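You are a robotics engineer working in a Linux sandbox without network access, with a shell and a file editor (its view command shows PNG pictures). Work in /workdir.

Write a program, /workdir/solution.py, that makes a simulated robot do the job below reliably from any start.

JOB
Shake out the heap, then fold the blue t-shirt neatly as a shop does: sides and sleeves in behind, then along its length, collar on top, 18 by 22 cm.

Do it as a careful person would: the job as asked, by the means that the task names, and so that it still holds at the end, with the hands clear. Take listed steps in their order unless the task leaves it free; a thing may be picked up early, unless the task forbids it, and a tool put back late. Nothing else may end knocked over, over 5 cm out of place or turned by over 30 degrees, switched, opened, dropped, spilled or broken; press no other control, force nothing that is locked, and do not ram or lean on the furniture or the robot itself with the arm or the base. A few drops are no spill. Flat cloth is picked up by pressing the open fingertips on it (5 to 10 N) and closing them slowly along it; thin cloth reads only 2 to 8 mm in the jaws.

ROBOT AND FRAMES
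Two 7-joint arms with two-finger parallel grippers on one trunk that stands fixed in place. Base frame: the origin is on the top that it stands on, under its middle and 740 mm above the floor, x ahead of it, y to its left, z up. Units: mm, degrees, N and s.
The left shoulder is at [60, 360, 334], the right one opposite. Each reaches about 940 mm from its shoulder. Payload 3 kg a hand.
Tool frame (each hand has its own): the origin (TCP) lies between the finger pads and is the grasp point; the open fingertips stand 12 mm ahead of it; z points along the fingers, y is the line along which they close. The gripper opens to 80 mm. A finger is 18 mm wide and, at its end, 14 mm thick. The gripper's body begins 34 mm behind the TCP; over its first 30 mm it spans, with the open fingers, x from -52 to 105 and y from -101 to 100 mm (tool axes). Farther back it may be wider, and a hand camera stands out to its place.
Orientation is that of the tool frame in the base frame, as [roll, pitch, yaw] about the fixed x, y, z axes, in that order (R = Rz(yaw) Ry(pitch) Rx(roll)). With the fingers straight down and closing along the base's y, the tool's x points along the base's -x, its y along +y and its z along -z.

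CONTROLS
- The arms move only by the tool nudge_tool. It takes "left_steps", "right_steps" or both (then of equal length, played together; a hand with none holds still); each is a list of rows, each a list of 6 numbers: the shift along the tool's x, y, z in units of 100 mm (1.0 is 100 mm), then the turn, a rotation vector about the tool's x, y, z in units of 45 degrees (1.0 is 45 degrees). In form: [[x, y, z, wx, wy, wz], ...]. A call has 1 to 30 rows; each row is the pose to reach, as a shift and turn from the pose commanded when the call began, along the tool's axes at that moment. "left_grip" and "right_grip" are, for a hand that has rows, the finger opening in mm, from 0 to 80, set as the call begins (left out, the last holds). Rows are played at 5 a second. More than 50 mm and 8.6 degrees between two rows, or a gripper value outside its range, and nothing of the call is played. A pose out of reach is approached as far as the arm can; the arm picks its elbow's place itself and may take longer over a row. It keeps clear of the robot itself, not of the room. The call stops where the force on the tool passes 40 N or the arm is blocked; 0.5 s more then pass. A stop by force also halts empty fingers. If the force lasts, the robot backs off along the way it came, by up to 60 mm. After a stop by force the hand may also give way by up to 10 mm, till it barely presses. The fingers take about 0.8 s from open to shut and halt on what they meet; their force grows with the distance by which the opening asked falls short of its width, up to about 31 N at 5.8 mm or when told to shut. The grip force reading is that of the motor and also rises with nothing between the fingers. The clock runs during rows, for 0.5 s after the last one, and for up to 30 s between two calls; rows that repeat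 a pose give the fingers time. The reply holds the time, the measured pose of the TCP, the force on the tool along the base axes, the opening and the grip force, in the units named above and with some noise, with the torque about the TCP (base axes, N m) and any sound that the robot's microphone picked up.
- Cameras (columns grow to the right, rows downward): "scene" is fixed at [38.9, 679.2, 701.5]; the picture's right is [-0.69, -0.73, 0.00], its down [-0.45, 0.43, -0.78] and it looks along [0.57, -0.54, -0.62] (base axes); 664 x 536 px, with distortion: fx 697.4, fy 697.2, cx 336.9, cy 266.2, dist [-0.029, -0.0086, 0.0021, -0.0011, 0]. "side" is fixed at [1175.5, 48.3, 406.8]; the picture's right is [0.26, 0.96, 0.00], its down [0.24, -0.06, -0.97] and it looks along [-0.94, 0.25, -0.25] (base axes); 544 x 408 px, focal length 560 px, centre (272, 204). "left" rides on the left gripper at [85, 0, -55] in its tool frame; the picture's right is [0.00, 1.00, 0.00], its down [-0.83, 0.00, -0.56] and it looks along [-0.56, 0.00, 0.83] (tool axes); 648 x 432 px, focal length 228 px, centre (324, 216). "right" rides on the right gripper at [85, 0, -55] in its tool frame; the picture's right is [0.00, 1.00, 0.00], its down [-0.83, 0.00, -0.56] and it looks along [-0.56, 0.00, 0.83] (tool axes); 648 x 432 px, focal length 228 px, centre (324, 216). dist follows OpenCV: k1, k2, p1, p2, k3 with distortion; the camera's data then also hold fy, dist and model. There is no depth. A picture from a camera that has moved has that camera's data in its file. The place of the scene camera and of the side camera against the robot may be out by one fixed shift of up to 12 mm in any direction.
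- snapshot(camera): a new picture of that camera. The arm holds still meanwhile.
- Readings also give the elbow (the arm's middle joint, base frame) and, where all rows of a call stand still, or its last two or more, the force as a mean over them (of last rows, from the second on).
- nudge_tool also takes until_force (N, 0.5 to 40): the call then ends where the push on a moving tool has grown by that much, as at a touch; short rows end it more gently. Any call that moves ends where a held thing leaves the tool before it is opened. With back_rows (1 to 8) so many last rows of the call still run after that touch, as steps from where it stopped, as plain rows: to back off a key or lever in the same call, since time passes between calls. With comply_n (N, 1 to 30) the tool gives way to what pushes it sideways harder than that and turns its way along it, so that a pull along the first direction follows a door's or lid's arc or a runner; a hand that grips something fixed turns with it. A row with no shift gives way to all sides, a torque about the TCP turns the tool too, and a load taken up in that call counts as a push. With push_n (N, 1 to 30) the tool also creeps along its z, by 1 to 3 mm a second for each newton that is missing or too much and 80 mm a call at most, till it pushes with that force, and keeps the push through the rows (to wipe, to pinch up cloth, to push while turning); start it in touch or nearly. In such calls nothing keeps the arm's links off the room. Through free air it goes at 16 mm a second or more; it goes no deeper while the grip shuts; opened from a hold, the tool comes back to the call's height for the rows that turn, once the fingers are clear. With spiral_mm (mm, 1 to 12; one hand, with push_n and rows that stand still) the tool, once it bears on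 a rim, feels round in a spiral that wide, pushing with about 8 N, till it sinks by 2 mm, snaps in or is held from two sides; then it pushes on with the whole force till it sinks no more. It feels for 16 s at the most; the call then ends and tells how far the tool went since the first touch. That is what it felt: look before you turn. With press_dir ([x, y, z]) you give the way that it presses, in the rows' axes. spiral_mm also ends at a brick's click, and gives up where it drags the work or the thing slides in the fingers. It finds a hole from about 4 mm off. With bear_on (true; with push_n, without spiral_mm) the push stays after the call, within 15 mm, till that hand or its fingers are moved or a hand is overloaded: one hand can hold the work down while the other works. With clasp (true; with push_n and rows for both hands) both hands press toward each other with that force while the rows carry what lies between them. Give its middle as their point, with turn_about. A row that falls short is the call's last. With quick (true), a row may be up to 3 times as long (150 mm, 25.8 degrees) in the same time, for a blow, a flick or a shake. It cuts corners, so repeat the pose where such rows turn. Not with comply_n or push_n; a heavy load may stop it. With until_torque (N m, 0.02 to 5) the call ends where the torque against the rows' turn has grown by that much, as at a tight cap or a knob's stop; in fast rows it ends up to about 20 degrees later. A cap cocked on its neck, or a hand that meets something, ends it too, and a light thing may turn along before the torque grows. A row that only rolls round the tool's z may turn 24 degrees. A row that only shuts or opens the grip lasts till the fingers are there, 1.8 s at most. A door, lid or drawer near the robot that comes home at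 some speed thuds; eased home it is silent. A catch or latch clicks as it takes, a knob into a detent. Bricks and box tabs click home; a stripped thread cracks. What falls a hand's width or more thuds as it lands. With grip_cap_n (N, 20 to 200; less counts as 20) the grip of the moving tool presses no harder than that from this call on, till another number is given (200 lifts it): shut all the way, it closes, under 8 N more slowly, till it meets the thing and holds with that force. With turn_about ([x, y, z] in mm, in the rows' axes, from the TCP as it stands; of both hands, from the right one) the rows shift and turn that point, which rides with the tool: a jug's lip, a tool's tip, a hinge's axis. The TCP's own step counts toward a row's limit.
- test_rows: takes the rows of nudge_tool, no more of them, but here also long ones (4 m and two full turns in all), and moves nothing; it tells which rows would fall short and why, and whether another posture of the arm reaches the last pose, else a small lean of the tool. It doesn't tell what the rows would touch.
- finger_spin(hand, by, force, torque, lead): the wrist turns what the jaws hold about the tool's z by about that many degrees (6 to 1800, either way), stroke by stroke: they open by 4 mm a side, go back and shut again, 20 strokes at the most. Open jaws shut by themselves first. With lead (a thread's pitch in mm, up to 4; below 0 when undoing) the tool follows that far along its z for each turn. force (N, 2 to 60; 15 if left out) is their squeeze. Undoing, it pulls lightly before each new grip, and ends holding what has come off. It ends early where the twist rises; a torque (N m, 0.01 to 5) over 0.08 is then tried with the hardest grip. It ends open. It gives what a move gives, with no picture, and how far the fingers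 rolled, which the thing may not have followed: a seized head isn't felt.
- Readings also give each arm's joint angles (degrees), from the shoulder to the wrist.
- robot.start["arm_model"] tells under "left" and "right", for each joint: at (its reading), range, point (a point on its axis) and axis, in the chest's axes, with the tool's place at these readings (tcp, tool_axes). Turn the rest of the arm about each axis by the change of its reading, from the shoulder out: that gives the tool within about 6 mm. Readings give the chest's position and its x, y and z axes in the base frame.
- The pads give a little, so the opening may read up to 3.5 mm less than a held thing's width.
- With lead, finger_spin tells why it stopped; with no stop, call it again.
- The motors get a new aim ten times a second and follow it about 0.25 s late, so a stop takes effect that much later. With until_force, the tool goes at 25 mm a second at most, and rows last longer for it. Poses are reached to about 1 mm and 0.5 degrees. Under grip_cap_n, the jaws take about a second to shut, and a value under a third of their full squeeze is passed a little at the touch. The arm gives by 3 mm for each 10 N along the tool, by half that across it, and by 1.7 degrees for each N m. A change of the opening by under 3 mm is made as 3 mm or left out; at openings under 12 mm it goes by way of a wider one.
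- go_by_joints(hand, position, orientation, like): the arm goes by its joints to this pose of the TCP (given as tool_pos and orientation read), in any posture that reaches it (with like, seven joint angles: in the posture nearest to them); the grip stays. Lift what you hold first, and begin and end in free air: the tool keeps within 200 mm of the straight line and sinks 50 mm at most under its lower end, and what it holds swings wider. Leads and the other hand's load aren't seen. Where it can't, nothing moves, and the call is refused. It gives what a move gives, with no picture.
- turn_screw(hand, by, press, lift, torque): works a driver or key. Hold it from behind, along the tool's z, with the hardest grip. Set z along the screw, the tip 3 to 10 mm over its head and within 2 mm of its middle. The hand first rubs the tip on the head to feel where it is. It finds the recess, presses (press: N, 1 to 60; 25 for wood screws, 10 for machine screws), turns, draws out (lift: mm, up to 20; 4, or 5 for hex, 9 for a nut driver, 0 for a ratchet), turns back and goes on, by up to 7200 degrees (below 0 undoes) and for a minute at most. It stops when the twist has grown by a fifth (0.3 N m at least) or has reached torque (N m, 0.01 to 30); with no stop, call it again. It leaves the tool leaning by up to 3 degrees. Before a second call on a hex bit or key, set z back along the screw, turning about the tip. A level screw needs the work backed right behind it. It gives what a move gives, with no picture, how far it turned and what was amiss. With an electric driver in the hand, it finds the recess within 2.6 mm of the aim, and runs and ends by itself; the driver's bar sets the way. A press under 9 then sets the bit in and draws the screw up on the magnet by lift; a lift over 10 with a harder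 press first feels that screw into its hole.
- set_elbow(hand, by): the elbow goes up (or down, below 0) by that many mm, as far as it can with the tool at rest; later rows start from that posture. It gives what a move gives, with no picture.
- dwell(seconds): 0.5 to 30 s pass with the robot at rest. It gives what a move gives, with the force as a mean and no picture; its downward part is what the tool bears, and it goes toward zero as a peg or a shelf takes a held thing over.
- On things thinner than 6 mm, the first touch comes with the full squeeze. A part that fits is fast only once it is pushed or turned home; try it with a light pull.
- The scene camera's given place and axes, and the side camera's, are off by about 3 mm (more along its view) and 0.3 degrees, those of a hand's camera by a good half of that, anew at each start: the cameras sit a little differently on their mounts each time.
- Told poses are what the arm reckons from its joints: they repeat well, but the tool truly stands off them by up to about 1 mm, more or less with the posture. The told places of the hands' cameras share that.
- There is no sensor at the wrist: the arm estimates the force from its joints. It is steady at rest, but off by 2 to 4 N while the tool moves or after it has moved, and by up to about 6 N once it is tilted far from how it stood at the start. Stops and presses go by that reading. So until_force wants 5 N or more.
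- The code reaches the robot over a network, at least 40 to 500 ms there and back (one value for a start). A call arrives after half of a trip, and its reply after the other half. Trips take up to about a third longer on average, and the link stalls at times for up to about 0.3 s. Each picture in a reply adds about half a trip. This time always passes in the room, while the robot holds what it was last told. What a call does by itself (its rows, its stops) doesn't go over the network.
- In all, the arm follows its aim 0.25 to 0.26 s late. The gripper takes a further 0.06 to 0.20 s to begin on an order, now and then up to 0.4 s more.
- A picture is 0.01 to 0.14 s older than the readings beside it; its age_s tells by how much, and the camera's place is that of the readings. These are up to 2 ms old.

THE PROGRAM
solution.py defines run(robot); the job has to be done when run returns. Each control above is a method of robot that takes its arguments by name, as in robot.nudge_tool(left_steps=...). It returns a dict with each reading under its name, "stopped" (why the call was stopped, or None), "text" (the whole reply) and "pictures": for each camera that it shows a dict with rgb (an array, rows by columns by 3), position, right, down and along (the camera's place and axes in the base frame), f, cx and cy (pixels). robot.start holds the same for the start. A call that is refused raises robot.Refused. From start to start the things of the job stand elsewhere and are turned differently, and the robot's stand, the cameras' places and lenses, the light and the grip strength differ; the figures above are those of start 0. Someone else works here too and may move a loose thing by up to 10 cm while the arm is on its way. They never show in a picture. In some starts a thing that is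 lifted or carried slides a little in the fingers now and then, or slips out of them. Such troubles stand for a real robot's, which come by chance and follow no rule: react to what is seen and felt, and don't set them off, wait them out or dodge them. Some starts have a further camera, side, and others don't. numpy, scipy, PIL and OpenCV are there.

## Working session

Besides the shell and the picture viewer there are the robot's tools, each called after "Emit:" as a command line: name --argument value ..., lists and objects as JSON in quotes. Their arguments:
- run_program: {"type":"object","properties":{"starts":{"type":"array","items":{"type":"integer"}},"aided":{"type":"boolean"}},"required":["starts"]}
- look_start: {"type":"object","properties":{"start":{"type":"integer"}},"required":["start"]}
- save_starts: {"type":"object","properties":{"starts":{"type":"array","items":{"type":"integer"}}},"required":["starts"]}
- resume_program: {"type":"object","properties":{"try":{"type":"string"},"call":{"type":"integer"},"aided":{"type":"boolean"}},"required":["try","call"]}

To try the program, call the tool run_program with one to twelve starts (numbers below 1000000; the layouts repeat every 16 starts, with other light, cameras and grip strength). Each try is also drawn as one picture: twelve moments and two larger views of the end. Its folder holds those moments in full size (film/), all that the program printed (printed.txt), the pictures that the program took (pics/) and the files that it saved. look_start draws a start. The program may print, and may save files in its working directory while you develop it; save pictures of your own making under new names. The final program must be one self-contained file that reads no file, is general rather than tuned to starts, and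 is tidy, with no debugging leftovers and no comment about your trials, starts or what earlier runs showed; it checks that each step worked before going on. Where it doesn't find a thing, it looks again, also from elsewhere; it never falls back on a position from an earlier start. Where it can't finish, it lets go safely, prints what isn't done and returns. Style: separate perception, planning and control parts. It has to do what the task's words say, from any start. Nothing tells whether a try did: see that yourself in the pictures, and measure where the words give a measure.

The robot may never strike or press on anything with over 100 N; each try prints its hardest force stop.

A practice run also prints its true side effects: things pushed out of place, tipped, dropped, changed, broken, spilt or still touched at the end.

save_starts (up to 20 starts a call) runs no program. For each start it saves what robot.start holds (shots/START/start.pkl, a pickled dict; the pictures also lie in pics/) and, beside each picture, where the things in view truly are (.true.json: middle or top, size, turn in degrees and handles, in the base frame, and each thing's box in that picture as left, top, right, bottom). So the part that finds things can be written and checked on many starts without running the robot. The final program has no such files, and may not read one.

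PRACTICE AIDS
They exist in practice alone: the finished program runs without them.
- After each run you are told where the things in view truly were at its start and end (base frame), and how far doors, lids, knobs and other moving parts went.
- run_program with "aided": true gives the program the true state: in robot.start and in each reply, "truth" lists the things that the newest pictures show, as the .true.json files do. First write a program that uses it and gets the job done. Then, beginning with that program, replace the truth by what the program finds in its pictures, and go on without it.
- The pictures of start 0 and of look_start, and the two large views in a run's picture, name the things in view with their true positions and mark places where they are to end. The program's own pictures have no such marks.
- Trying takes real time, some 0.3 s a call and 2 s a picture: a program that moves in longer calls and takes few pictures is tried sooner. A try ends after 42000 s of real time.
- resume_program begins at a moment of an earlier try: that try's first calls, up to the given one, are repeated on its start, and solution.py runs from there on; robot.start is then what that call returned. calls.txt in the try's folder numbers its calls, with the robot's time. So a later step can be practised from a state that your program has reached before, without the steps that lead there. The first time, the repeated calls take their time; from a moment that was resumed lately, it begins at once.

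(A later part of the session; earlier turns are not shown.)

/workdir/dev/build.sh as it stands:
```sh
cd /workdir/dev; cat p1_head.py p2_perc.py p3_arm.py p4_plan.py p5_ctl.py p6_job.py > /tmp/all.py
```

```bash
cd /workdir/dev; cat p5_ctl.py p6_job.py shim.py
```

```text
# ---------------------------------------------------------------- control

RAISE = np.array([0.0, 0.0, 1.0, 0.0, 0.0, 0.0])
PINCH_OPENING, RELEASE_OPENING = 40, 32
PRESS = 8.0  # newtons on the open fingertips
TAUT = 5.5  # newtons of pull in stretched cloth
ROWS_PER_CALL = 22  # these turn a hand by less than half a turn


class Setback(Exception):
    """A step went wrong; the hands let go and the next look tells how to go on."""


def width_of(stance):
    return norm(stance[0, :2] - stance[1, :2])


def with_width(path, width):
    """The same stances with the hands this far apart."""
    path = np.array(path)
    middle = path[..., :2].mean(-2, keepdims=True)
    path[..., :2] = middle + unit(path[..., :2] - middle) * width / 2
    return path


class Arms:
    def __init__(self, robot):
        self.robot = robot
        self.readings = robot.start

    def stance(self):
        poses = []
        for hand in BOTH:
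            point = np.array(self.readings[NAME[hand] + "_tool_pos"], float)
            axes = Rotation.from_euler("xyz", self.readings[NAME[hand] + "_orientation"], degrees=True).as_matrix()
            roll, pitch, yaw = Rotation.from_matrix(axes @ FINGERS_DOWN).as_euler("xyz", degrees=True)
            poses.append([*point, unwound(hand, point, yaw), -pitch, roll])
        return np.array(poses)

    def opening(self, hand):
        return self.readings[NAME[hand] + "_finger_gap"]

    def hold(self, hands):
        """Is there cloth between the shut fingers of all these hands?"""
        return all(self.opening(hand) > 1.0 for hand in hands)

    def picture(self, hand):
        return self.robot.snapshot(camera=NAME[hand])["pictures"][NAME[hand]]

    def nudge(self, rows, hands, opening=None, **options):
        """Play stances in one call; returns why it was stopped, or None."""
        now, rows = self.stance(), np.array(rows)
        for hand in hands:
            axes = tool_axes(now[hand])
            shifts = (rows[:, hand, :3] - now[hand, :3]) @ axes / 100
            turns = Rotation.from_matrix(axes.T @ tool_axes(rows[:, hand])).as_rotvec(degrees=True) / 45
            options[NAME[hand] + "_steps"] = np.hstack([shifts, turns]).tolist()
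            if opening is not None:
                options[NAME[hand] + "_grip"] = opening
        self.readings = self.robot.nudge_tool(**options)
        return self.readings["stopped"]

    def move(self, path, hands=BOTH, step=44.0, opening=None):
        rows = list(path)
        while rows:
            rows = list(divide([self.stance(), *rows], step))
            part, rows = rows[:ROWS_PER_CALL], rows[ROWS_PER_CALL:]
            stopped = self.nudge(part, hands, opening)
            if stopped:
                raise Setback(stopped)
            missed = (self.stance() - part[-1])[list(hands)]
            if norm(missed[:, :3]).max() > 12 or np.abs(wrap(missed[:, 3:])).max() > 15:
                raise Setback("an arm fell short of its aim")

    def travel(self, goal, opening=None):
        """Take the empty hands to a stance, by way of the sides if the first try falls short."""
        try:
            self.move(route(self.stance(), goal), opening=opening)
        except Setback:
            self.move(route(self.stance(), PARKED))
            self.move(route(self.stance(), goal), opening=opening)

    def pictures_from(self, stance):
        self.travel(stance)
        return [self.picture(hand) for hand in BOTH]

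    def pinch(self, stance, inward):
        """Press the open fingertips on the cloth and close them; a hand that misses tries farther in."""
        stance, hands = stance.copy(), list(inward)
        for _ in range(3):
            self.move([stance + height * RAISE for height in (30, 15, 0)], hands, opening=PINCH_OPENING)
            self.nudge([self.stance()] * 4, hands, push_n=PRESS)
            self.nudge([self.stance()], hands, opening=0, push_n=PRESS)
            hands = [hand for hand in hands if not self.hold([hand])]
            if not hands:
                return
            for hand in hands:
                stance[hand, :2] += 7 * inward[hand]
        raise Setback("the fingers caught no cloth")

    def carry(self, path, hands, step=44.0):
        """Move with the cloth; if one hand loses it, the other still takes it to the path's end."""
        try:
            self.move(path, hands, step)
        except Setback:
            if self.hold(hands):
                raise
            self.move(path[-1:], hands, step)

    def stretch(self, width):
        """Draw the hands apart to this width, or till the cloth between them is nearly taut."""
        stance = self.stance()
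        if width > width_of(stance) + 6:
            if self.nudge(divide([stance, with_width(stance, width)], 20.0), BOTH, until_force=TAUT):
                self.move([with_width(self.stance(), width_of(self.stance()) - 25)])

    def shake(self):
        stance = self.stance()
        self.nudge([stance - depth * RAISE for depth in (105, 0, 105, 0, 70, 70, 70, 70)], BOTH, quick=True)

    def release(self, hands):
        self.nudge([self.stance()], hands, opening=RELEASE_OPENING)

    def let_go(self):
        """From any state: set down what is held, open the fingers and rise clear of the table."""
        shut = [hand for hand in BOTH if self.opening(hand) < RELEASE_OPENING - 5]
        if shut:
            stance = self.stance()
            stance[:, 2] = np.minimum(stance[:, 2], 60)
            self.nudge(divide([self.stance(), stance], 44.0), shut)
            self.release(shut)
        stance = self.stance()
        if stance[:, 2].min() < HOVER - 10:
            stance[:, 2] = np.maximum(stance[:, 2], HOVER)
            self.nudge(divide([self.stance(), stance], 44.0), BOTH)


# ---------------------------------------------------------------- the job

SEARCH_SPOTS = np.array([[400, 0], [400, 290], [400, -290], [280, 0], [500, 0]], float)
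WIDEST_STRETCH = 560.0


class Unfinished(Exception):
    """The job cannot be taken any further."""


class Job:
    def __init__(self, arms):
        self.arms = arms
        self.spot = MIDDLE  # where the shirt is expected
        self.flat_places = self.half_open_places = None

    def do(self):
        self.survey()
        faults = []
        for _ in range(4):
            try:
                shape = self.open_out()
                shape = self.fold_sides(shape)
                faults = self.fold_length(shape)
            except Setback as setback:
                faults = [str(setback)]
                self.arms.let_go()
            if not faults:
                return
            print("Not right yet:", ", ".join(faults))
        raise Unfinished(", ".join(faults))

    def survey(self):
        for x in (430, 370, 490):
            pictures = self.arms.pictures_from(survey_stance(x))
            table, sight = find_table(pictures), find_shirt(pictures)
            if sight:
                self.spot = sight.centre
            if table:
                self.flat_places = find_places(table, FLAT_SHIRT, fold_slack)
                self.half_open_places = find_places(table, HALF_OPEN_SHIRT, regrip_slack)
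            if self.flat_places and self.half_open_places:
                return
        raise Unfinished("no room to spread the shirt was found on the table")

    def look(self, height=5.0):
        """Find the shirt and see it from straight above."""
        spots = [self.spot, *SEARCH_SPOTS]
        for _ in range(8):
            stance = look_stance(spots.pop(0))
            sight = find_shirt(self.arms.pictures_from(stance), height)
            if sight:
                self.spot = sight.centre
                if norm(look_stance(sight.centre) - stance).max() < 65:
                    return sight
                spots.insert(0, sight.centre)
            if not spots:
                break
        raise Unfinished("the shirt was not found")

    def handle(self, plan, sight, work):
        """Pinch as planned, do the work with the cloth and let go. Tells whether the hold lasted."""
        hands = list(plan.inward)
        try:
            self.arms.travel(plan.path[0], PINCH_OPENING)
            if not all(still_there(self.arms.picture(hand), sight, plan.path[1, hand, :2]) for hand in hands):
                raise Setback("the shirt has been moved")
            self.arms.pinch(plan.path[1], plan.inward)
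            last = work(plan.path[2:], hands)
            held = self.arms.hold(hands)
            self.arms.release(hands)
            self.arms.move([last], hands)
            if not held:
                raise Setback("the cloth slipped out of the fingers")
            return True
        except Setback as setback:
            print("Setback:", setback)
            self.arms.let_go()
            return False

    def carry_over(self, plan, sight):
        def work(path, hands):
            self.arms.carry(path[:-1], hands, step=25.0)
            return path[-1]

        return self.handle(plan, sight, work)

    def shake_and_lay(self, plan, place, sight, widest):
        def work(path, hands):
            self.arms.carry(path[:RISE], hands)
            if self.arms.hold(hands):
                self.arms.stretch(widest)
                self.arms.shake()
            path = with_width(path[RISE + 1:], width_of(self.arms.stance()))
            self.arms.carry(path[:-1], hands)
            self.spot = place.centre
            return path[-1]

        return self.handle(plan, sight, work)

    def open_out(self):
        """Shake the shirt out until it lies flat on its front."""
        shaken, hem_lays, drags, last_held = False, 0, 0, None
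        for _ in range(12):
            sight = self.look()
            hem = find_hem(sight)
            if hem and shaken:
                shape = Shape(sight, hem.frame.along)
                faults = flat_faults(shape)
                if not faults:
                    return shape
                print("Not flat yet:", ", ".join(faults))
            plan, place = plan_hem_lay(hem, self.flat_places) if hem and hem_lays < 2 else (None, None)
            if plan:
                print("Shaking the shirt out by its hem")
                shaken = self.shake_and_lay(plan, place, sight, HEM_GRIP)
                hem_lays += shaken
                last_held = plan.path[-1, :, :2]
                continue
            shaken, hem_lays = False, 0
            for corners in corner_pairs(sight, last_held)[:6]:
                plan, place = plan_spread(corners, self.half_open_places)
                if plan:
                    print("Shaking the heap out by two corners")
                    if self.shake_and_lay(plan, place, sight, WIDEST_STRETCH):
                        drags, last_held = 0, self.arms.stance()[:, :2]
                    break
                plan = plan_drag(corners) if drags < 2 else None
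                if plan:
                    print("Drawing a corner within reach of both hands")
                    drags += self.carry_over(plan, sight)
                    break
            else:
                plan = plan_drag(sight.rim())
                if not plan:
                    raise Unfinished("the shirt is out of reach")
                print("Drawing the heap apart")
                self.carry_over(plan, sight)
        raise Unfinished("the shirt could not be laid flat")

    def fold_side(self, shape, side):
        """Fold one side and its sleeve in, then tuck in whatever still stands out."""
        guide = (-side, shape.edges(-side))
        for attempt in range(5):
            tracks = side_tracks(shape, side)
            if not tracks:
                return shape
            if attempt == 4:
                break
            print("Folding a side in" if attempt == 0 else "Tucking the side in")
            self.carry_over(reachable(plan_side(tracks)), shape.sight)
            shape = Shape(self.look(), shape.frame.along, guide)
            if abs(shape.length - SHIRT_LENGTH) > 35 or np.abs(shape.edges(-side) - guide[1]).max() > 20:
                raise Setback("the shirt is out of shape")
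        raise Setback("a side does not stay folded")

    def fold_sides(self, shape):
        shape = self.fold_side(shape, 1)
        shape = Shape(shape.sight, shape.frame.along, (1, FOLDED_WIDTH / 2))
        return self.fold_side(shape, -1)

    def fold_length(self, shape):
        """Fold the collar end over the hem; returns what is wrong with the package."""
        for _ in range(3):
            print("Folding the collar end over")
            shape = Shape(shape.sight, shape.frame.along)
            self.spot = shape.frame.to_base([FOLDED_LENGTH / 2, 0])
            self.carry_over(reachable(plan_length(shape)), shape.sight)
            sight = self.look(height=15.0)
            shape = Shape(sight, shape.frame.along)
            if shape.length < SHIRT_LENGTH - 35:
                break
        print("The folded shirt measures %.0f by %.0f mm" % package_size(shape))
        return package_faults(shape)


def reachable(plan):
    if plan.slack < -15:
        raise Setback("the fold is out of reach")
    return plan


def run(robot):
    arms = Arms(robot)
    try:
        Job(arms).do()
        print("The shirt is folded")
    except (Unfinished, Setback, robot.Refused) as reason:
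        print("The shirt is not folded as asked:", reason)
    finally:
        arms.let_go()


import time as _time, os as _os, re as _re
_run = run
def _log(*a):
    with open('log.txt','a') as f: _print(*a,file=f)
_print = print
def print(*a):
    _print(*a); _log('##',*a)
class _Spy:
    def __init__(s,robot): s.r=robot; s.start=robot.start; s.Refused=robot.Refused; s.n=0
    def __getattr__(s,name):
        def call(**k):
            r=getattr(s.r,name)(**k); s.n+=1
            I=lambda v: None if v is None else np.round(v).astype(int).tolist()
            T=(r.get('truth') or [{}])[0]
            opt={a:(len(v) if a.endswith('steps') else v) for a,v in k.items()}
            opt=' '.join(f"{a.replace('left_','l').replace('right_','r').replace('steps','')}={v}" for a,v in opt.items())
            st=[f"{h[0].upper()}{I(r[h+'_tool_pos'])} F{I(r[h+'_ft_force'])} g{r[h+'_finger_gap']}" for h in NAME] if 'left_tool_pos' in r else []
            _log(s.n,f"t{r.get('clock')} w{round(_time.time()%100000)}",opt,*st,'STOP '+r['stopped'][:70] if r.get('stopped') else '','|',I(T.get('own_corners')),I(T.get('neck')),T.get('lies_open'),T.get('top_z'))
            return r
        return call
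START=int((_re.findall(r'start(\d+)',_os.getcwd()) or [0])[-1])
def run(robot):
    _run(_Spy(robot))
```

```bash
cd /workdir/runs; ls; ls 008_start61 008_start61/film 008_start61/pics; sed -n 55,90p 008_start61/log.txt | cut -c1-330; cat /workdir/dev/fin.py /workdir/dev/looks.py /workdir/dev/draw.py
```

```text
002_start1
003_start1
004_start11
004_start12
004_start13
004_start14
004_start15
004_start2
004_start3
004_start5
004_start6
004_start7
004_start8
004_start9
005_start11
005_start13
005_start14
005_start15
005_start3
005_start9
006_start11
006_start14
006_start2
006_start3
006_start6
006_start9
007_start11
007_start19
007_start27
007_start3
007_start35
007_start43
008_start50
008_start51
008_start56
008_start57
008_start58
008_start61
008_start61:
calls.txt
film
film.png
log.txt
pics
printed.txt
solution.py

008_start61/film:
00_0s.png
01_28s.png
02_48s.png
03_62s.png
04_75s.png
05_86s.png
06_95s.png
07_109s.png
08_125s.png
09_144s.png
10_163s.png
11_183s.png

008_start61/pics:
000_left.json
000_left.png
000_right.json
000_right.png
000_scene.json
000_scene.png
000_side.json
000_side.png
002_left.json
002_left.png
003_right.json
003_right.png
006_left.json
006_left.png
007_right.json
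007_right.png
010_left.json
010_left.png
011_right.json
011_right.png
027_left.json
027_left.png
028_right.json
028_right.png
032_left.json
032_left.png
033_right.json
033_right.png
049_left.json
049_left.png
050_right.json
050_right.png
053_left.json
053_left.png
054_right.json
054_right.png
064_left.json
064_left.png
065_right.json
065_right.png
067_left.json
067_left.png
068_right.json
068_right.png
078_left.json
078_left.png
079_right.json
079_right.png
083_left.json
083_left.png
084_right.json
084_right.png
095_left.json
095_left.png
096_right.json
096_right.png
51 t128.8 w36139 l=11 lgrip=40 r=11 rgrip=40 L[294, 406, 150] F[0, -1, 1] g40.1 R[143, 134, 151] F[3, 0, 0] g40.1  | [[291, 422, 3], [483, 342, 8], [339, 37, 10], [175, 140, 11]] [279, -28, 2] 0.69 42.0
52 tNone w36141 camera=left  | [[291, 422, 3], [483, 342, 8], [339, 37, 10], [175, 140, 11]] [279, -28, 2] 0.69 42.0
53 tNone w36143 camera=right  | [[291, 422, 3], [483, 342, 8], [339, 37, 10], [175, 140, 11]] [279, -28, 2] 0.69 42.0
54 t131.5 w36156 l=5 lgrip=40 r=5 rgrip=40 L[295, 407, 27] F[1, 0, 0] g40.1 R[144, 134, 27] F[0, 0, 2] g40.1  | [[291, 422, 3], [483, 342, 8], [339, 37, 10], [176, 140, 10]] [279, -28, 2] 0.69 42.0
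55 t133.1 w36182 push_n=8.0 l=4 r=4 L[292, 403, 18] F[0, 0, 0] g40.1 R[144, 133, 21] F[1, 2, 1] g40.1  | [[290, 418, 2], [483, 342, 8], [339, 37, 10], [175, 139, 9]] [279, -28, 2] 0.69 42.0
56 t134.9 w36222 push_n=8.0 l=1 lgrip=0 r=1 rgrip=0 L[292, 403, 17] F[0, 1, 5] g2.3 R[144, 133, 19] F[2, 2, 8] g4.2  | [[298, 409, 1], [475, 347, 8], [335, 39, 10], [164, 144, 7]] [272, -24, 2] 0.69 41.0
57 t138.2 w36292 l=13 r=13 L[392, 358, 25] F[1, 0, 4] g2.3 R[275, 71, 26] F[1, 0, 3] g4.2  | [[398, 370, 14], [475, 347, 8], [335, 39, 10], [282, 99, 13]] [273, -25, 2] 0.49 41.0
58 t144.0 w36411 l=1 lgrip=32 r=1 rgrip=32 L[392, 358, 26] F[1, 0, 2] g32.3 R[275, 70, 26] F[2, -1, 1] g32.1  | [[398, 374, 27], [475, 347, 8], [335, 39, 10], [282, 99, 15]] [273, -25, 2] 0.49 42.0
59 t145.6 w36435 l=3 r=3 L[394, 359, 150] F[0, 1, 0] g32.3 R[275, 71, 150] F[2, 0, 0] g32.1  | [[409, 370, 16], [475, 347, 8], [335, 39, 10], [282, 100, 14]] [273, -25, 2] 0.49 41.0
60 t148.2 w36443 l=9 r=9 L[365, 335, 520] F[0, 0, 0] g32.3 R[366, 35, 520] F[2, -1, 0] g32.1  | [[409, 370, 16], [475, 347, 8], [335, 39, 10], [282, 100, 14]] [273, -25, 2] 0.49 41.0
61 tNone w36445 camera=left  | [[409, 370, 16], [475, 347, 8], [335, 39, 10], [282, 100, 14]] [273, -25, 2] 0.49 41.0
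62 tNone w36447 camera=right  | [[409, 370, 16], [475, 347, 8], [335, 39, 10], [282, 100, 14]] [273, -25, 2] 0.49 41.0
## Folding the collar end over
63 t154.4 w36459 l=22 lgrip=40 r=22 rgrip=40 L[331, -16, 179] F[0, -2, 0] g40.3 R[200, 24, 150] F[3, 0, 0] g40.1  | [[409, 370, 16], [475, 347, 8], [335, 39, 10], [282, 100, 14]] [273, -25, 2] 0.49 41.0
64 t155.5 w36464 l=1 lgrip=40 r=1 rgrip=40 L[328, -44, 150] F[0, 0, 0] g40.3 R[201, 26, 150] F[3, 0, 0] g40.1  | [[409, 370, 16], [475, 347, 8], [335, 39, 10], [282, 100, 14]] [273, -25, 2] 0.49 41.0
65 tNone w36466 camera=left  | [[409, 370, 16], [475, 347, 8], [335, 39, 10], [282, 100, 14]] [273, -25, 2] 0.49 41.0
66 tNone w36468 camera=right  | [[409, 370, 16], [475, 347, 8], [335, 39, 10], [282, 100, 14]] [273, -25, 2] 0.49 41.0
67 t159.0 w36481 l=5 lgrip=40 r=5 rgrip=40 L[328, -44, 27] F[1, 0, 1] g40.3 R[202, 26, 27] F[3, 1, 0] g40.1  | [[409, 370, 16], [475, 347, 8], [335, 39, 10], [282, 100, 14]] [273, -25, 2] 0.49 41.0
68 t160.6 w36508 push_n=8.0 l=4 r=4 L[326, -42, 20] F[1, 0, 2] g40.3 R[204, 25, 17] F[3, 1, 1] g40.1  | [[409, 370, 16], [475, 347, 8], [335, 39, 10], [282, 100, 14]] [273, -26, 2] 0.49 41.0
69 t163.0 w36559 push_n=8.0 l=1 lgrip=0 r=1 rgrip=0 L[325, -42, 19] F[-1, 0, 11] g1.9 R[204, 27, 14] F[0, -4, 16] g3.6  | [[411, 357, 17], [475, 335, 8], [330, 25, 10], [279, 88, 14]] [271, -25, 4] 0.48 41.0
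70 t168.2 w36668 l=22 r=22 L[481, 297, 95] F[0, -1, 0] g1.9 R[348, 345, 92] F[2, 1, 1] g3.6  | [[411, 357, 16], [475, 334, 8], [476, 213, 18], [346, 285, 17]] [420, 304, 77] 0.24 95.0
71 t169.5 w36702 l=3 r=3 L[490, 314, 42] F[0, -2, 0] g1.9 R[353, 362, 42] F[2, -1, 0] g3.4  | [[415, 355, 7], [474, 335, 8], [479, 215, 13], [348, 291, 18]] [427, 324, 27] 0.24 43.0
72 t175.3 w36822 l=1 lgrip=32 r=1 rgrip=32 L[489, 314, 42] F[0, -2, -1] g31.9 R[353, 362, 41] F[2, 1, 0] g32.3  | [[415, 354, 8], [472, 335, 8], [479, 215, 13], [348, 289, 18]] [430, 319, 32] 0.23 54.0
73 t177.1 w36854 l=4 r=4 L[489, 314, 150] F[-1, -2, -1] g31.9 R[354, 363, 150] F[2, -1, 0] g32.3  | [[415, 354, 7], [472, 335, 8], [479, 214, 12], [348, 289, 19]] [449, 365, 2] 0.26 41.0
74 t181.9 w36872 l=20 r=20 L[438, 408, 521] F[1, 0, 0] g31.9 R[434, 110, 520] F[2, 1, -1] g32.3  | [[415, 354, 7], [472, 335, 8], [479, 214, 12], [348, 289, 19]] [449, 365, 2] 0.26 41.0
75 tNone w36875 camera=left  | [[415, 354, 7], [472, 335, 8], [479, 214, 12], [348, 289, 19]] [449, 365, 2] 0.26 41.0
76 tNone w36877 camera=right  | [[415, 354, 7], [472, 335, 8], [479, 214, 12], [348, 289, 19]] [449, 365, 2] 0.26 41.0
## The folded shirt measures 186 by 217 mm
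## The shirt is folded
import sys
from looks import *
ims=[]
for a in sys.argv[2:]:
    s,n=a.split(':'); L=dict(looks(f'../runs/{sys.argv[1]}_start{s}')); n=int(n) if n else max(L); P=L[n]
    S=find_shirt(P,15); c=S.centre; h=150
    for p in P: ims.append(label(ortho(p,c[0]-h,c[0]+h,c[1]-h,c[1]+h,0.8,20),f'{s}:{n}'))
cv2.imwrite('../v/a.png',grid(ims,4))
"""python looks.py RUN starts res ncols [maxn] : ortho views of the look pictures"""
import sys
from draw import *
exec(open('/tmp/all.py').read())
def looks(d):
    out=[]
    for f in sorted(glob.glob(f'{d}/pics/*_left.png')):
        n=int(os.path.basename(f)[:3]); g=f'{d}/pics/{n+1:03d}_right.png'
        if n and os.path.exists(g):
            p=loadpic(f)
            if 560<p['position'][2]<640: out.append((n,[p,loadpic(g)]))
    return out
if __name__=='__main__':
    run=sys.argv[1]; res=float(sys.argv[3]); nc=int(sys.argv[4]); sl=eval('np.s_['+(sys.argv[5] if len(sys.argv)>5 else ':')+']'); half=float(sys.argv[6]) if len(sys.argv)>6 else 290
    ims=[]
    for s in sys.argv[2].split(','):
        for n,P in looks(f'../runs/{run}_start{s}')[sl]:
            S=find_shirt(P); c=S.centre if S else MIDDLE
            ims.append(label(draw_sight(P[0],S,res,find_hem(S) if S else None,(c[0]-half,c[0]+half,c[1]-half,c[1]+half)),f'{s}:{n}'))
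    cv2.imwrite('../v/a.png',grid(ims,nc))
from viz import *
def px(q,res,x1=760,y1=350): return (int(round((y1-q[1])/res)),int(round((x1-q[0])/res)))
def draw_sight(p,S,res=1.6,hem=None,box=(60,760,-350,350),M=None):
    im=ortho(p,*box,res,5); f=lambda q:px(q,res,box[1],box[3])
    if S is None: return im
    if M:
        for q in M['GRID'][S.stripes][::5]:
            a=f(q)
            if 0<=a[0]<im.shape[1] and 0<=a[1]<im.shape[0]: im[a[1],a[0]]=(255,0,255)
    cv2.polylines(im,[np.array([f(q) for q in S.outline])],True,(0,255,0),1)
    for c in S.corners: cv2.line(im,f(c.point),f(c.point-c.inward*c.turn/4),(0,0,255),2)
    if hem: cv2.line(im,f(hem.corners[0].point),f(hem.corners[1].point),(0,255,255),2)
    return im
```

```bash
cd /workdir/runs; ls 008_start61/*.json 008_start61/*/*.true.json 2>/dev/null | head; cat ../start0/pics/000_scene.json | head -50; ls ../shots | head -3; cat ../shots/*/pics/*scene.true.json | head -80
```

```text
{"position": [38.9, 679.2, 701.5], "right": [-0.685, -0.7286, 0.0], "down": [-0.4531, 0.426, -0.7831], "along": [0.5705, -0.5364, -0.6219], "f": 697.4, "cx": 336.9, "cy": 266.2, "fy": 697.2, "dist": [-0.029, -0.0086, 0.0021, -0.0011, 0], "model": "radial", "age_s": 0.027}0
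1
10
{"time_s": 0.0, "things": [{"name": "blue t-shirt", "centre": [497.0, 382.0, 32.0], "corners": [[404.0, 440.0, 2.0], [553.0, 274.0, 3.0], [590.0, 318.0, 4.0], [465.0, 506.0, 8.0]], "top_z": 111.0, "own_corners": [[576.0, 376.0, 1.0], [503.0, 378.0, 1.0], [461.0, 487.0, 1.0], [540.0, 299.0, 1.0]], "lies_open": 0.21, "neck": [417.0, 416.0, 5.0], "box": [177, 353, 334, 520]}]}{"time_s": 0.0, "things": [{"name": "blue t-shirt", "centre": [438.0, 367.0, 32.0], "corners": [[343.0, 418.0, 2.0], [502.0, 263.0, 3.0], [535.0, 309.0, 4.0], [399.0, 488.0, 8.0]], "top_z": 111.0, "own_corners": [[518.0, 366.0, 1.0], [445.0, 363.0, 1.0], [396.0, 469.0, 1.0], [487.0, 286.0, 1.0]], "lies_open": 0.21, "neck": [356.0, 396.0, 5.0], "box": [341, 332, 497, 468]}]}{"time_s": 0.0, "things": [{"name": "blue t-shirt", "centre": [488.0, 458.0, 32.0], "corners": [[383.0, 486.0, 2.0], [574.0, 372.0, 4.0], [596.0, 424.0, 4.0], [422.0, 567.0, 8.0]], "top_z": 111.0, "own_corners": [[566.0, 476.0, 1.0], [496.0, 456.0, 1.0], [424.0, 548.0, 1.0], [555.0, 391.0, 1.0]], "lies_open": 0.2, "neck": [402.0, 468.0, 5.0], "box": [404, 352, 571, 526]}]}{"time_s": 0.0, "things": [{"name": "blue t-shirt", "centre": [444.0, -10.0, 32.0], "corners": [[356.0, 53.0, 2.0], [494.0, -121.0, 3.0], [533.0, -79.0, 4.0], [421.0, 115.0, 8.0]], "top_z": 111.0, "own_corners": [[523.0, -21.0, 1.0], [450.0, -14.0, 1.0], [415.0, 97.0, 1.0], [483.0, -96.0, 1.0]], "lies_open": 0.21, "neck": [367.0, 29.0, 5.0], "box": [242, 326, 415, 457]}]}{"time_s": 0.0, "things": [{"name": "blue t-shirt", "centre": [339.0, -133.0, 32.0], "corners": [[311.0, -28.0, 2.0], [308.0, -251.0, 3.0], [364.0, -243.0, 4.0], [400.0, -21.0, 8.0]], "top_z": 111.0, "own_corners": [[393.0, -191.0, 1.0], [341.0, -141.0, 1.0], [384.0, -32.0, 1.0], [315.0, -224.0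, 1.0]], "lies_open": 0.2, "neck": [304.0, -54.0, 5.0], "box": [173, 333, 347, 461]}]}{"time_s": 0.0, "things": [{"name": "blue t-shirt", "centre": [401.0, 220.0, 32.0], "corners": [[300.0, 260.0, 2.0], [476.0, 123.0, 3.0], [504.0, 173.0, 4.0], [349.0, 336.0, 8.0]], "top_z": 111.0, "own_corners": [[480.0, 228.0, 1.0], [408.0, 216.0, 1.0], [348.0, 316.0, 1.0], [459.0, 145.0, 1.0]], "lies_open": 0.21, "neck": [317.0, 239.0, 5.0], "box": [228, 347, 399, 495]}]}{"time_s": 0.0, "things": [{"name": "blue t-shirt", "centre": [381.0, 14.0, 32.0], "corners": [[330.0, 110.0, 2.0], [376.0, -108.0, 4.0], [429.0, -88.0, 4.0], [416.0, 137.0, 8.0]], "top_z": 111.0, "own_corners": [[446.0, -31.0, 1.0], [384.0, 7.0, 1.0], [403.0, 122.0, 1.0], [377.0, -80.0, 1.0]], "lies_open": 0.21, "neck": [329.0, 84.0, 5.0], "box": [237, 341, 415, 467]}]}{"time_s": 0.0, "things": [{"name": "blue t-shirt", "centre": [551.0, 180.0, 32.0], "corners": [[528.0, 286.0, 2.0], [514.0, 64.0, 3.0], [571.0, 69.0, 4.0], [618.0, 289.0, 8.0]], "top_z": 111.0, "own_corners": [[602.0, 119.0, 1.0], [553.0, 172.0, 1.0], [601.0, 278.0, 1.0], [522.0, 90.0, 1.0]], "lies_open": 0.2, "neck": [520.0, 261.0, 5.0], "box": [276, 329, 412, 439]}]}{"time_s": 0.0, "things": [{"name": "blue t-shirt", "centre": [324.0, -15.0, 32.0], "corners": [[256.0, 69.0, 2.0], [341.0, -136.0, 4.0], [390.0, -107.0, 4.0], [336.0, 111.0, 8.0]], "top_z": 111.0, "own_corners": [[396.0, -48.0, 1.0], [328.0, -22.0, 1.0], [326.0, 95.0, 1.0], [337.0, -109.0, 1.0]], "lies_open": 0.2, "neck": [260.0, 43.0, 5.0], "box": [258, 338, 435, 464]}]}{"time_s": 0.0, "things": [{"name": "blue t-shirt", "centre": [426.0, -5.0, 32.0], "corners": [[338.0, 58.0, 2.0], [477.0, -116.0, 3.0], [515.0, -74.0, 4.0], [402.0, 120.0, 8.0]], "top_z": 111.0, "own_corners": [[505.0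, -15.0, 1.0], [432.0, -9.0, 1.0], [397.0, 102.0, 1.0], [465.0, -91.0, 1.0]], "lies_open": 0.2, "neck": [348.0, 34.0, 5.0], "box": [311, 335, 427, 470]}]}{"time_s": 0.0, "things": [{"name": "blue t-shirt", "centre": [481.0, 410.0, 32.0], "corners": [[399.0, 481.0, 2.0], [521.0, 295.0, 4.0], [563.0, 332.0, 4.0], [469.0, 537.0, 8.0]], "top_z": 111.0, "own_corners": [[558.0, 392.0, 1.0], [487.0, 405.0, 1.0], [462.0, 519.0, 1.0], [512.0, 321.0, 1.0]], "lies_open": 0.2, "neck": [407.0, 456.0, 5.0], "box": [348, 324, 501, 429]}]}{"time_s": 0.0, "things": [{"name": "blue t-shirt", "centre": [462.0, 420.0, 32.0], "corners": [[358.0, 450.0, 2.0], [546.0, 331.0, 3.0], [569.0, 383.0, 4.0], [399.0, 530.0, 8.0]], "top_z": 111.0, "own_corners": [[540.0, 435.0, 1.0], [469.0, 417.0, 1.0], [400.0, 511.0, 1.0], [527.0, 351.0, 1.0]], "lies_open": 0.21, "neck": [376.0, 431.0, 5.0], "box": [148, 369, 302, 542]}]}{"time_s": 0.0, "things": [{"name": "blue t-shirt", "centre": [307.0, 4.0, 32.0], "corners": [[265.0, 104.0, 2.0], [290.0, -117.0, 3.0], [345.0, -102.0, 4.0], [353.0, 122.0, 8.0]], "top_z": 111.0, "own_corners": [[368.0, -47.0, 1.0], [309.0, -4.0, 1.0], [338.0, 109.0, 1.0], [294.0, -90.0, 1.0]], "lies_open": 0.2, "neck": [261.0, 78.0, 5.0], "box": [199, 307, 319, 396]}]}{"time_s": 0.0, "things": [{"name": "blue t-shirt", "centre": [373.0, -8.0, 32.0], "corners": [[371.0, 101.0, 2.0], [313.0, -114.0, 3.0], [369.0, -120.0, 4.0], [460.0, 85.0, 8.0]], "top_z": 111.0, "own_corners": [[410.0, -77.0, 1.0], [372.0, -15.0, 1.0], [441.0, 79.0, 1.0], [326.0, -90.0, 1.0]], "lies_open": 0.21, "neck": [358.0, 78.0, 5.0], "box": [346, 351, 495, 502]}]}{"time_s": 0.0, "things": [{"name": "blue t-shirt", "centre": [213.0, -31.0, 32.0], "corners": [[319.0, -53.0, 2.0], [122.0, 50.0, 3.0], [103.0, -3.0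, 4.0], [285.0, -136.0, 8.0]], "top_z": 111.0, "own_corners": [[137.0, -53.0, 1.0], [206.0, -29.0, 1.0], [283.0, -117.0, 1.0], [143.0, 32.0, 1.0]], "lies_open": 0.21, "neck": [300.0, -35.0, 5.0], "box": [299, 353, 422, 445]}]}{"time_s": 0.0, "things": [{"name": "blue t-shirt", "centre": [299.0, 9.0, 32.0], "corners": [[200.0, 52.0, 2.0], [371.0, -90.0, 4.0], [400.0, -41.0, 4.0], [250.0, 126.0, 8.0]], "top_z": 111.0, "own_corners": [[378.0, 14.0, 1.0], [306.0, 5.0, 1.0], [249.0, 107.0, 1.0], [355.0, -68.0, 1.0]], "lies_open": 0.21, "neck": [215.0, 31.0, 5.0], "box": [218, 355, 359, 461]}]}
```

View /workdir/runs/008_start61/film.png

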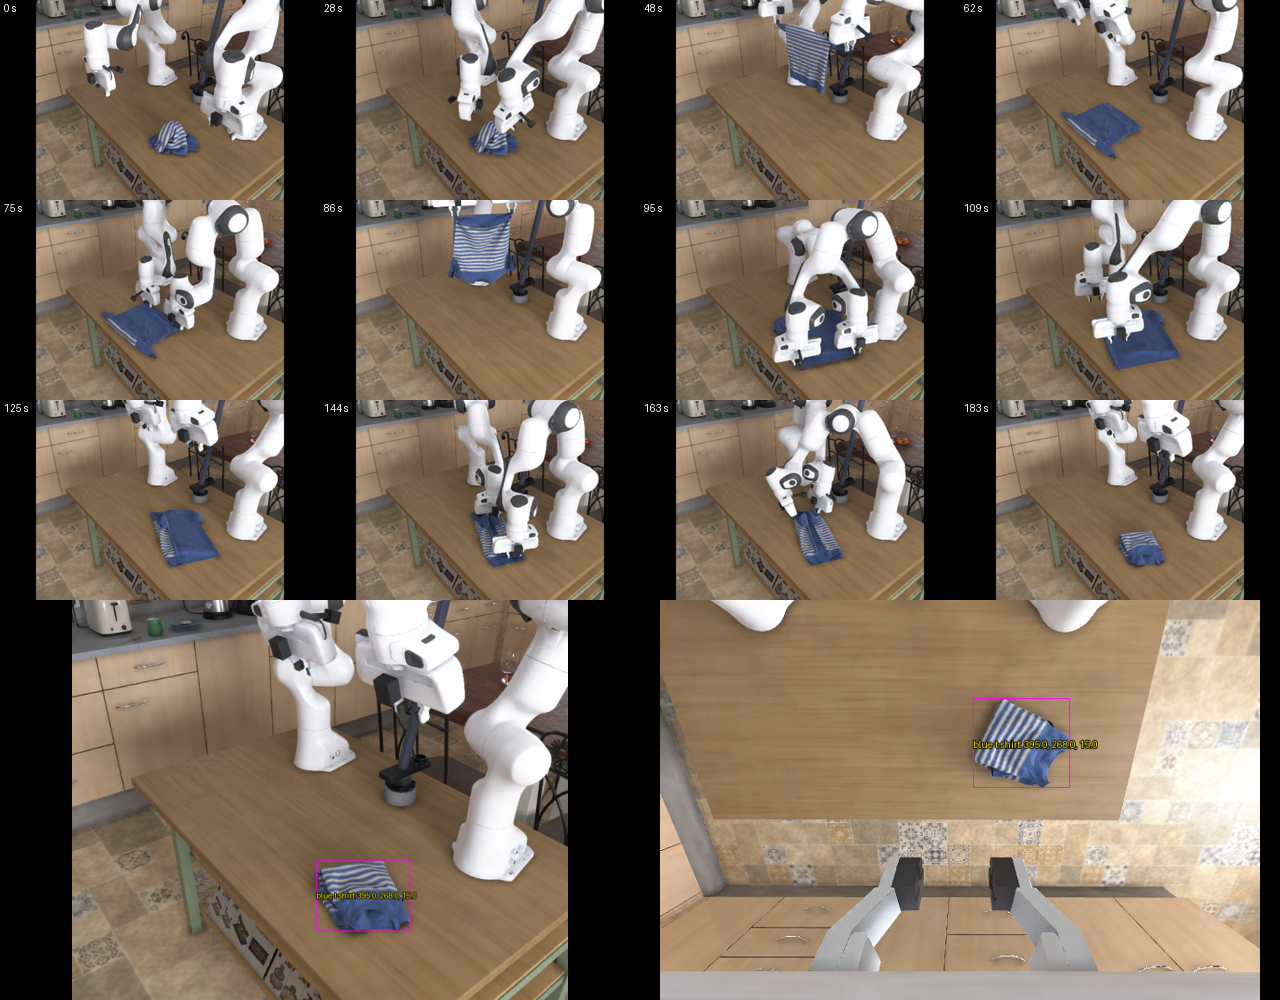

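```bash
cd /workdir/dev; sh build.sh; python fin.py 008 61: 61:78 51: 56: 58:; cat viz.py
```

```text
import pickle,glob,numpy as np,cv2,json,os
def project(p,P):
    d=P-p['position']
    z=d@p['along']; x=(d@p['right'])/z; y=(d@p['down'])/z
    if 'dist' in p:
        k1,k2,p1,p2,k3=p['dist'][:5]; r2=x*x+y*y; k=1+k1*r2+k2*r2*r2+k3*r2**3
        x,y=x*k+2*p1*x*y+p2*(r2+2*x*x), y*k+p1*(r2+2*y*y)+2*p2*x*y
    u=p['f']*x+p['cx']; v=p.get('fy',p['f'])*y+p['cy']
    u=np.where(z>1,u,-1e4); return u,v
def ortho(p,x0=-100,x1=1000,y0=-900,y1=900,res=4,z=0):
    X,Y=np.meshgrid(np.arange(x1,x0,-res),np.arange(y1,y0,-res),indexing='ij')
    u,v=project(p,np.stack([X,Y,np.full(X.shape,z)],-1).astype(float))
    return cv2.remap(p['rgb'],u.astype(np.float32),v.astype(np.float32),cv2.INTER_LINEAR)[:,:,::-1].copy()
def load(f): return pickle.load(open(f,'rb'))
def loadpic(f):
    p={k:(np.array(v) if isinstance(v,list) else v) for k,v in json.load(open(f[:-4]+'.json')).items()}
    p['rgb']=cv2.imread(f)[:,:,::-1].copy(); return p
def grid(ims,n):
    h=max(i.shape[0] for i in ims); w=max(i.shape[1] for i in ims)
    ims=[cv2.copyMakeBorder(i,0,h-i.shape[0]+2,0,w-i.shape[1]+2,cv2.BORDER_CONSTANT) for i in ims]
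    ims=ims+[np.zeros_like(ims[0])]*((-len(ims))%n)
    return np.vstack([np.hstack(ims[i:i+n]) for i in range(0,len(ims),n)])
def label(im,t):
    cv2.putText(im,str(t),(4,16),0,0.5,(0,0,0),3); cv2.putText(im,str(t),(4,16),0,0.5,(0,255,255),1); return im
```

View /workdir/v/a.png

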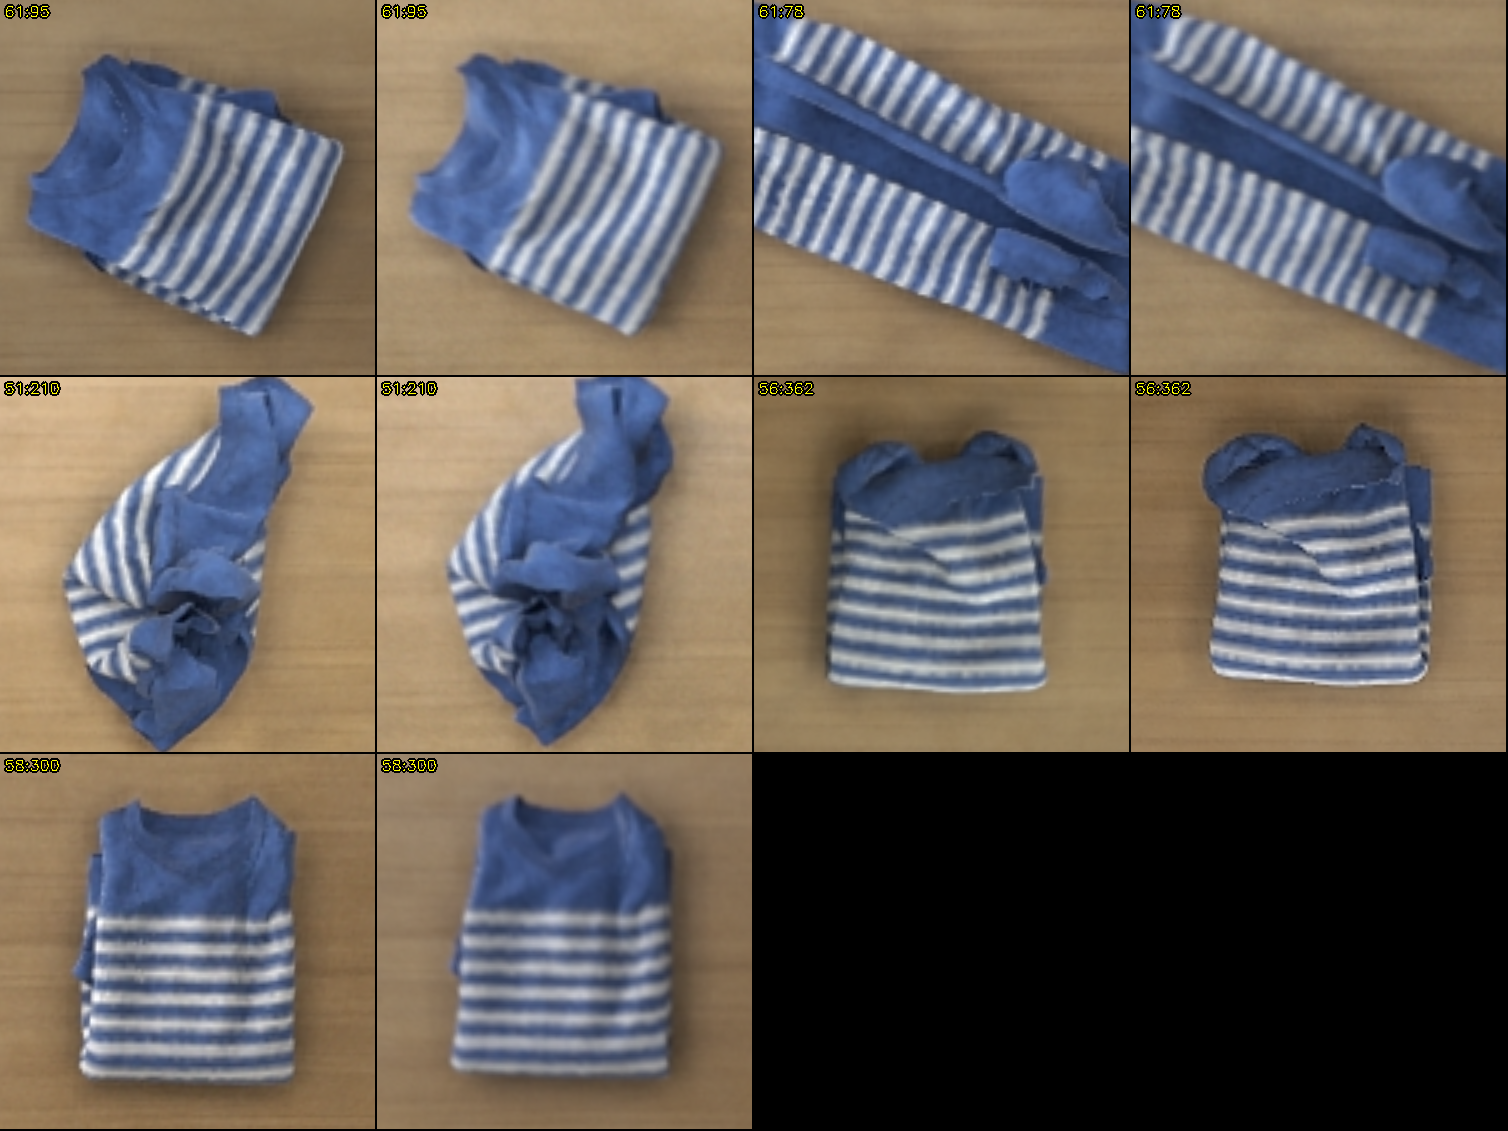

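```bash
cd /workdir/runs; head -30 008_start50/calls.txt | cut -c1-260; echo; grep -n '##\|STOP' 008_start57/log.txt | cut -c1-250 | head -50
```

```text
1 2.6 s nudge_tool
2 2.7 s snapshot
3 2.8 s snapshot
4 10.0 s nudge_tool
5 10.1 s snapshot
6 10.2 s snapshot
7 15.8 s nudge_tool
8 15.9 s snapshot
9 16.0 s snapshot
10 17.7 s nudge_tool
11 19.1 s nudge_tool
12 24.6 s nudge_tool
13 28.0 s nudge_tool
14 35.3 s nudge_tool
15 36.1 s nudge_tool
16 38.3 s nudge_tool
17 42.3 s nudge_tool
18 43.5 s nudge_tool
19 44.6 s nudge_tool
20 45.4 s nudge_tool
21 46.2 s nudge_tool
22 47.1 s nudge_tool
23 48.0 s nudge_tool
24 48.8 s nudge_tool
25 49.5 s nudge_tool
26 50.3 s nudge_tool
27 51.1 s nudge_tool
28 52.0 s nudge_tool
29 52.8 s nudge_tool
30 53.5 s nudge_tool

7:## Shaking the heap out by two corners
15:14 t45.5 w35383 until_force=5.5 l=9 r=9 L[238, 244, 467] F[2, -3, 0] g3.8 R[243, -250, 467] F[0, 1, 0] g3.7 STOP stopped in row 8 (left hand): the force on the tool changed by as much | [[246, -128, 175], [254, 155, 191], [238, 248, 458], [243, -2
24:## Shaking the shirt out by its hem
39:## Not right yet: an arm fell short of its aim
45:## Shaking the shirt out by its hem
56:## Setback: an arm fell short of its aim
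67:## Shaking the heap out by two corners
74:68 t160.1 w36322 l=5 lgrip=40 r=5 rgrip=40 L[507, 227, 150] F[0, 0, 0] g39.8 R[148, 219, 151] F[-1, -2, 0] g39.9 STOP stopped in row 1 (left hand): the arm was blocked (arm near the other  | [[479, 202, 2], [301, 211, 41], [142, 215, 6], [473, 224
75:## Setback: stopped in row 1 (left hand): the arm was blocked (arm near the other arm); the commanded pose is now the measured one
80:## Shaking the heap out by two corners
86:## Setback: an arm fell short of its aim
92:## Shaking the heap out by two corners
100:90 t208.7 w36584 l=21 r=21 L[508, 229, 63] F[2, 0, -2] g4.3 R[143, 220, 60] F[0, -2, 0] g3.2 STOP stopped in row 3 (right hand): the arm was blocked (arm near the robot | [[492, 201, 39], [303, 209, 40], [141, 220, 52], [470, 221, 11]] [341, 297,
101:## Setback: stopped in row 3 (right hand): the arm was blocked (arm near the robot's body); the commanded pose is now the measured one
109:## Shaking the heap out by two corners
114:## Setback: an arm fell short of its aim
120:## Shaking the heap out by two corners
125:## Setback: an arm fell short of its aim
131:## Shaking the heap out by two corners
136:## Setback: an arm fell short of its aim
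142:## Shaking the heap out by two corners
147:## Setback: an arm fell short of its aim
152:## Shaking the heap out by two corners
157:## Setback: an arm fell short of its aim
162:## Shaking the heap out by two corners
167:## Setback: an arm fell short of its aim
172:## Shaking the heap out by two corners
177:## Setback: an arm fell short of its aim
182:## Shaking the heap out by two corners
187:## Setback: an arm fell short of its aim
189:## The shirt is not folded as asked: the shirt could not be laid flat
```

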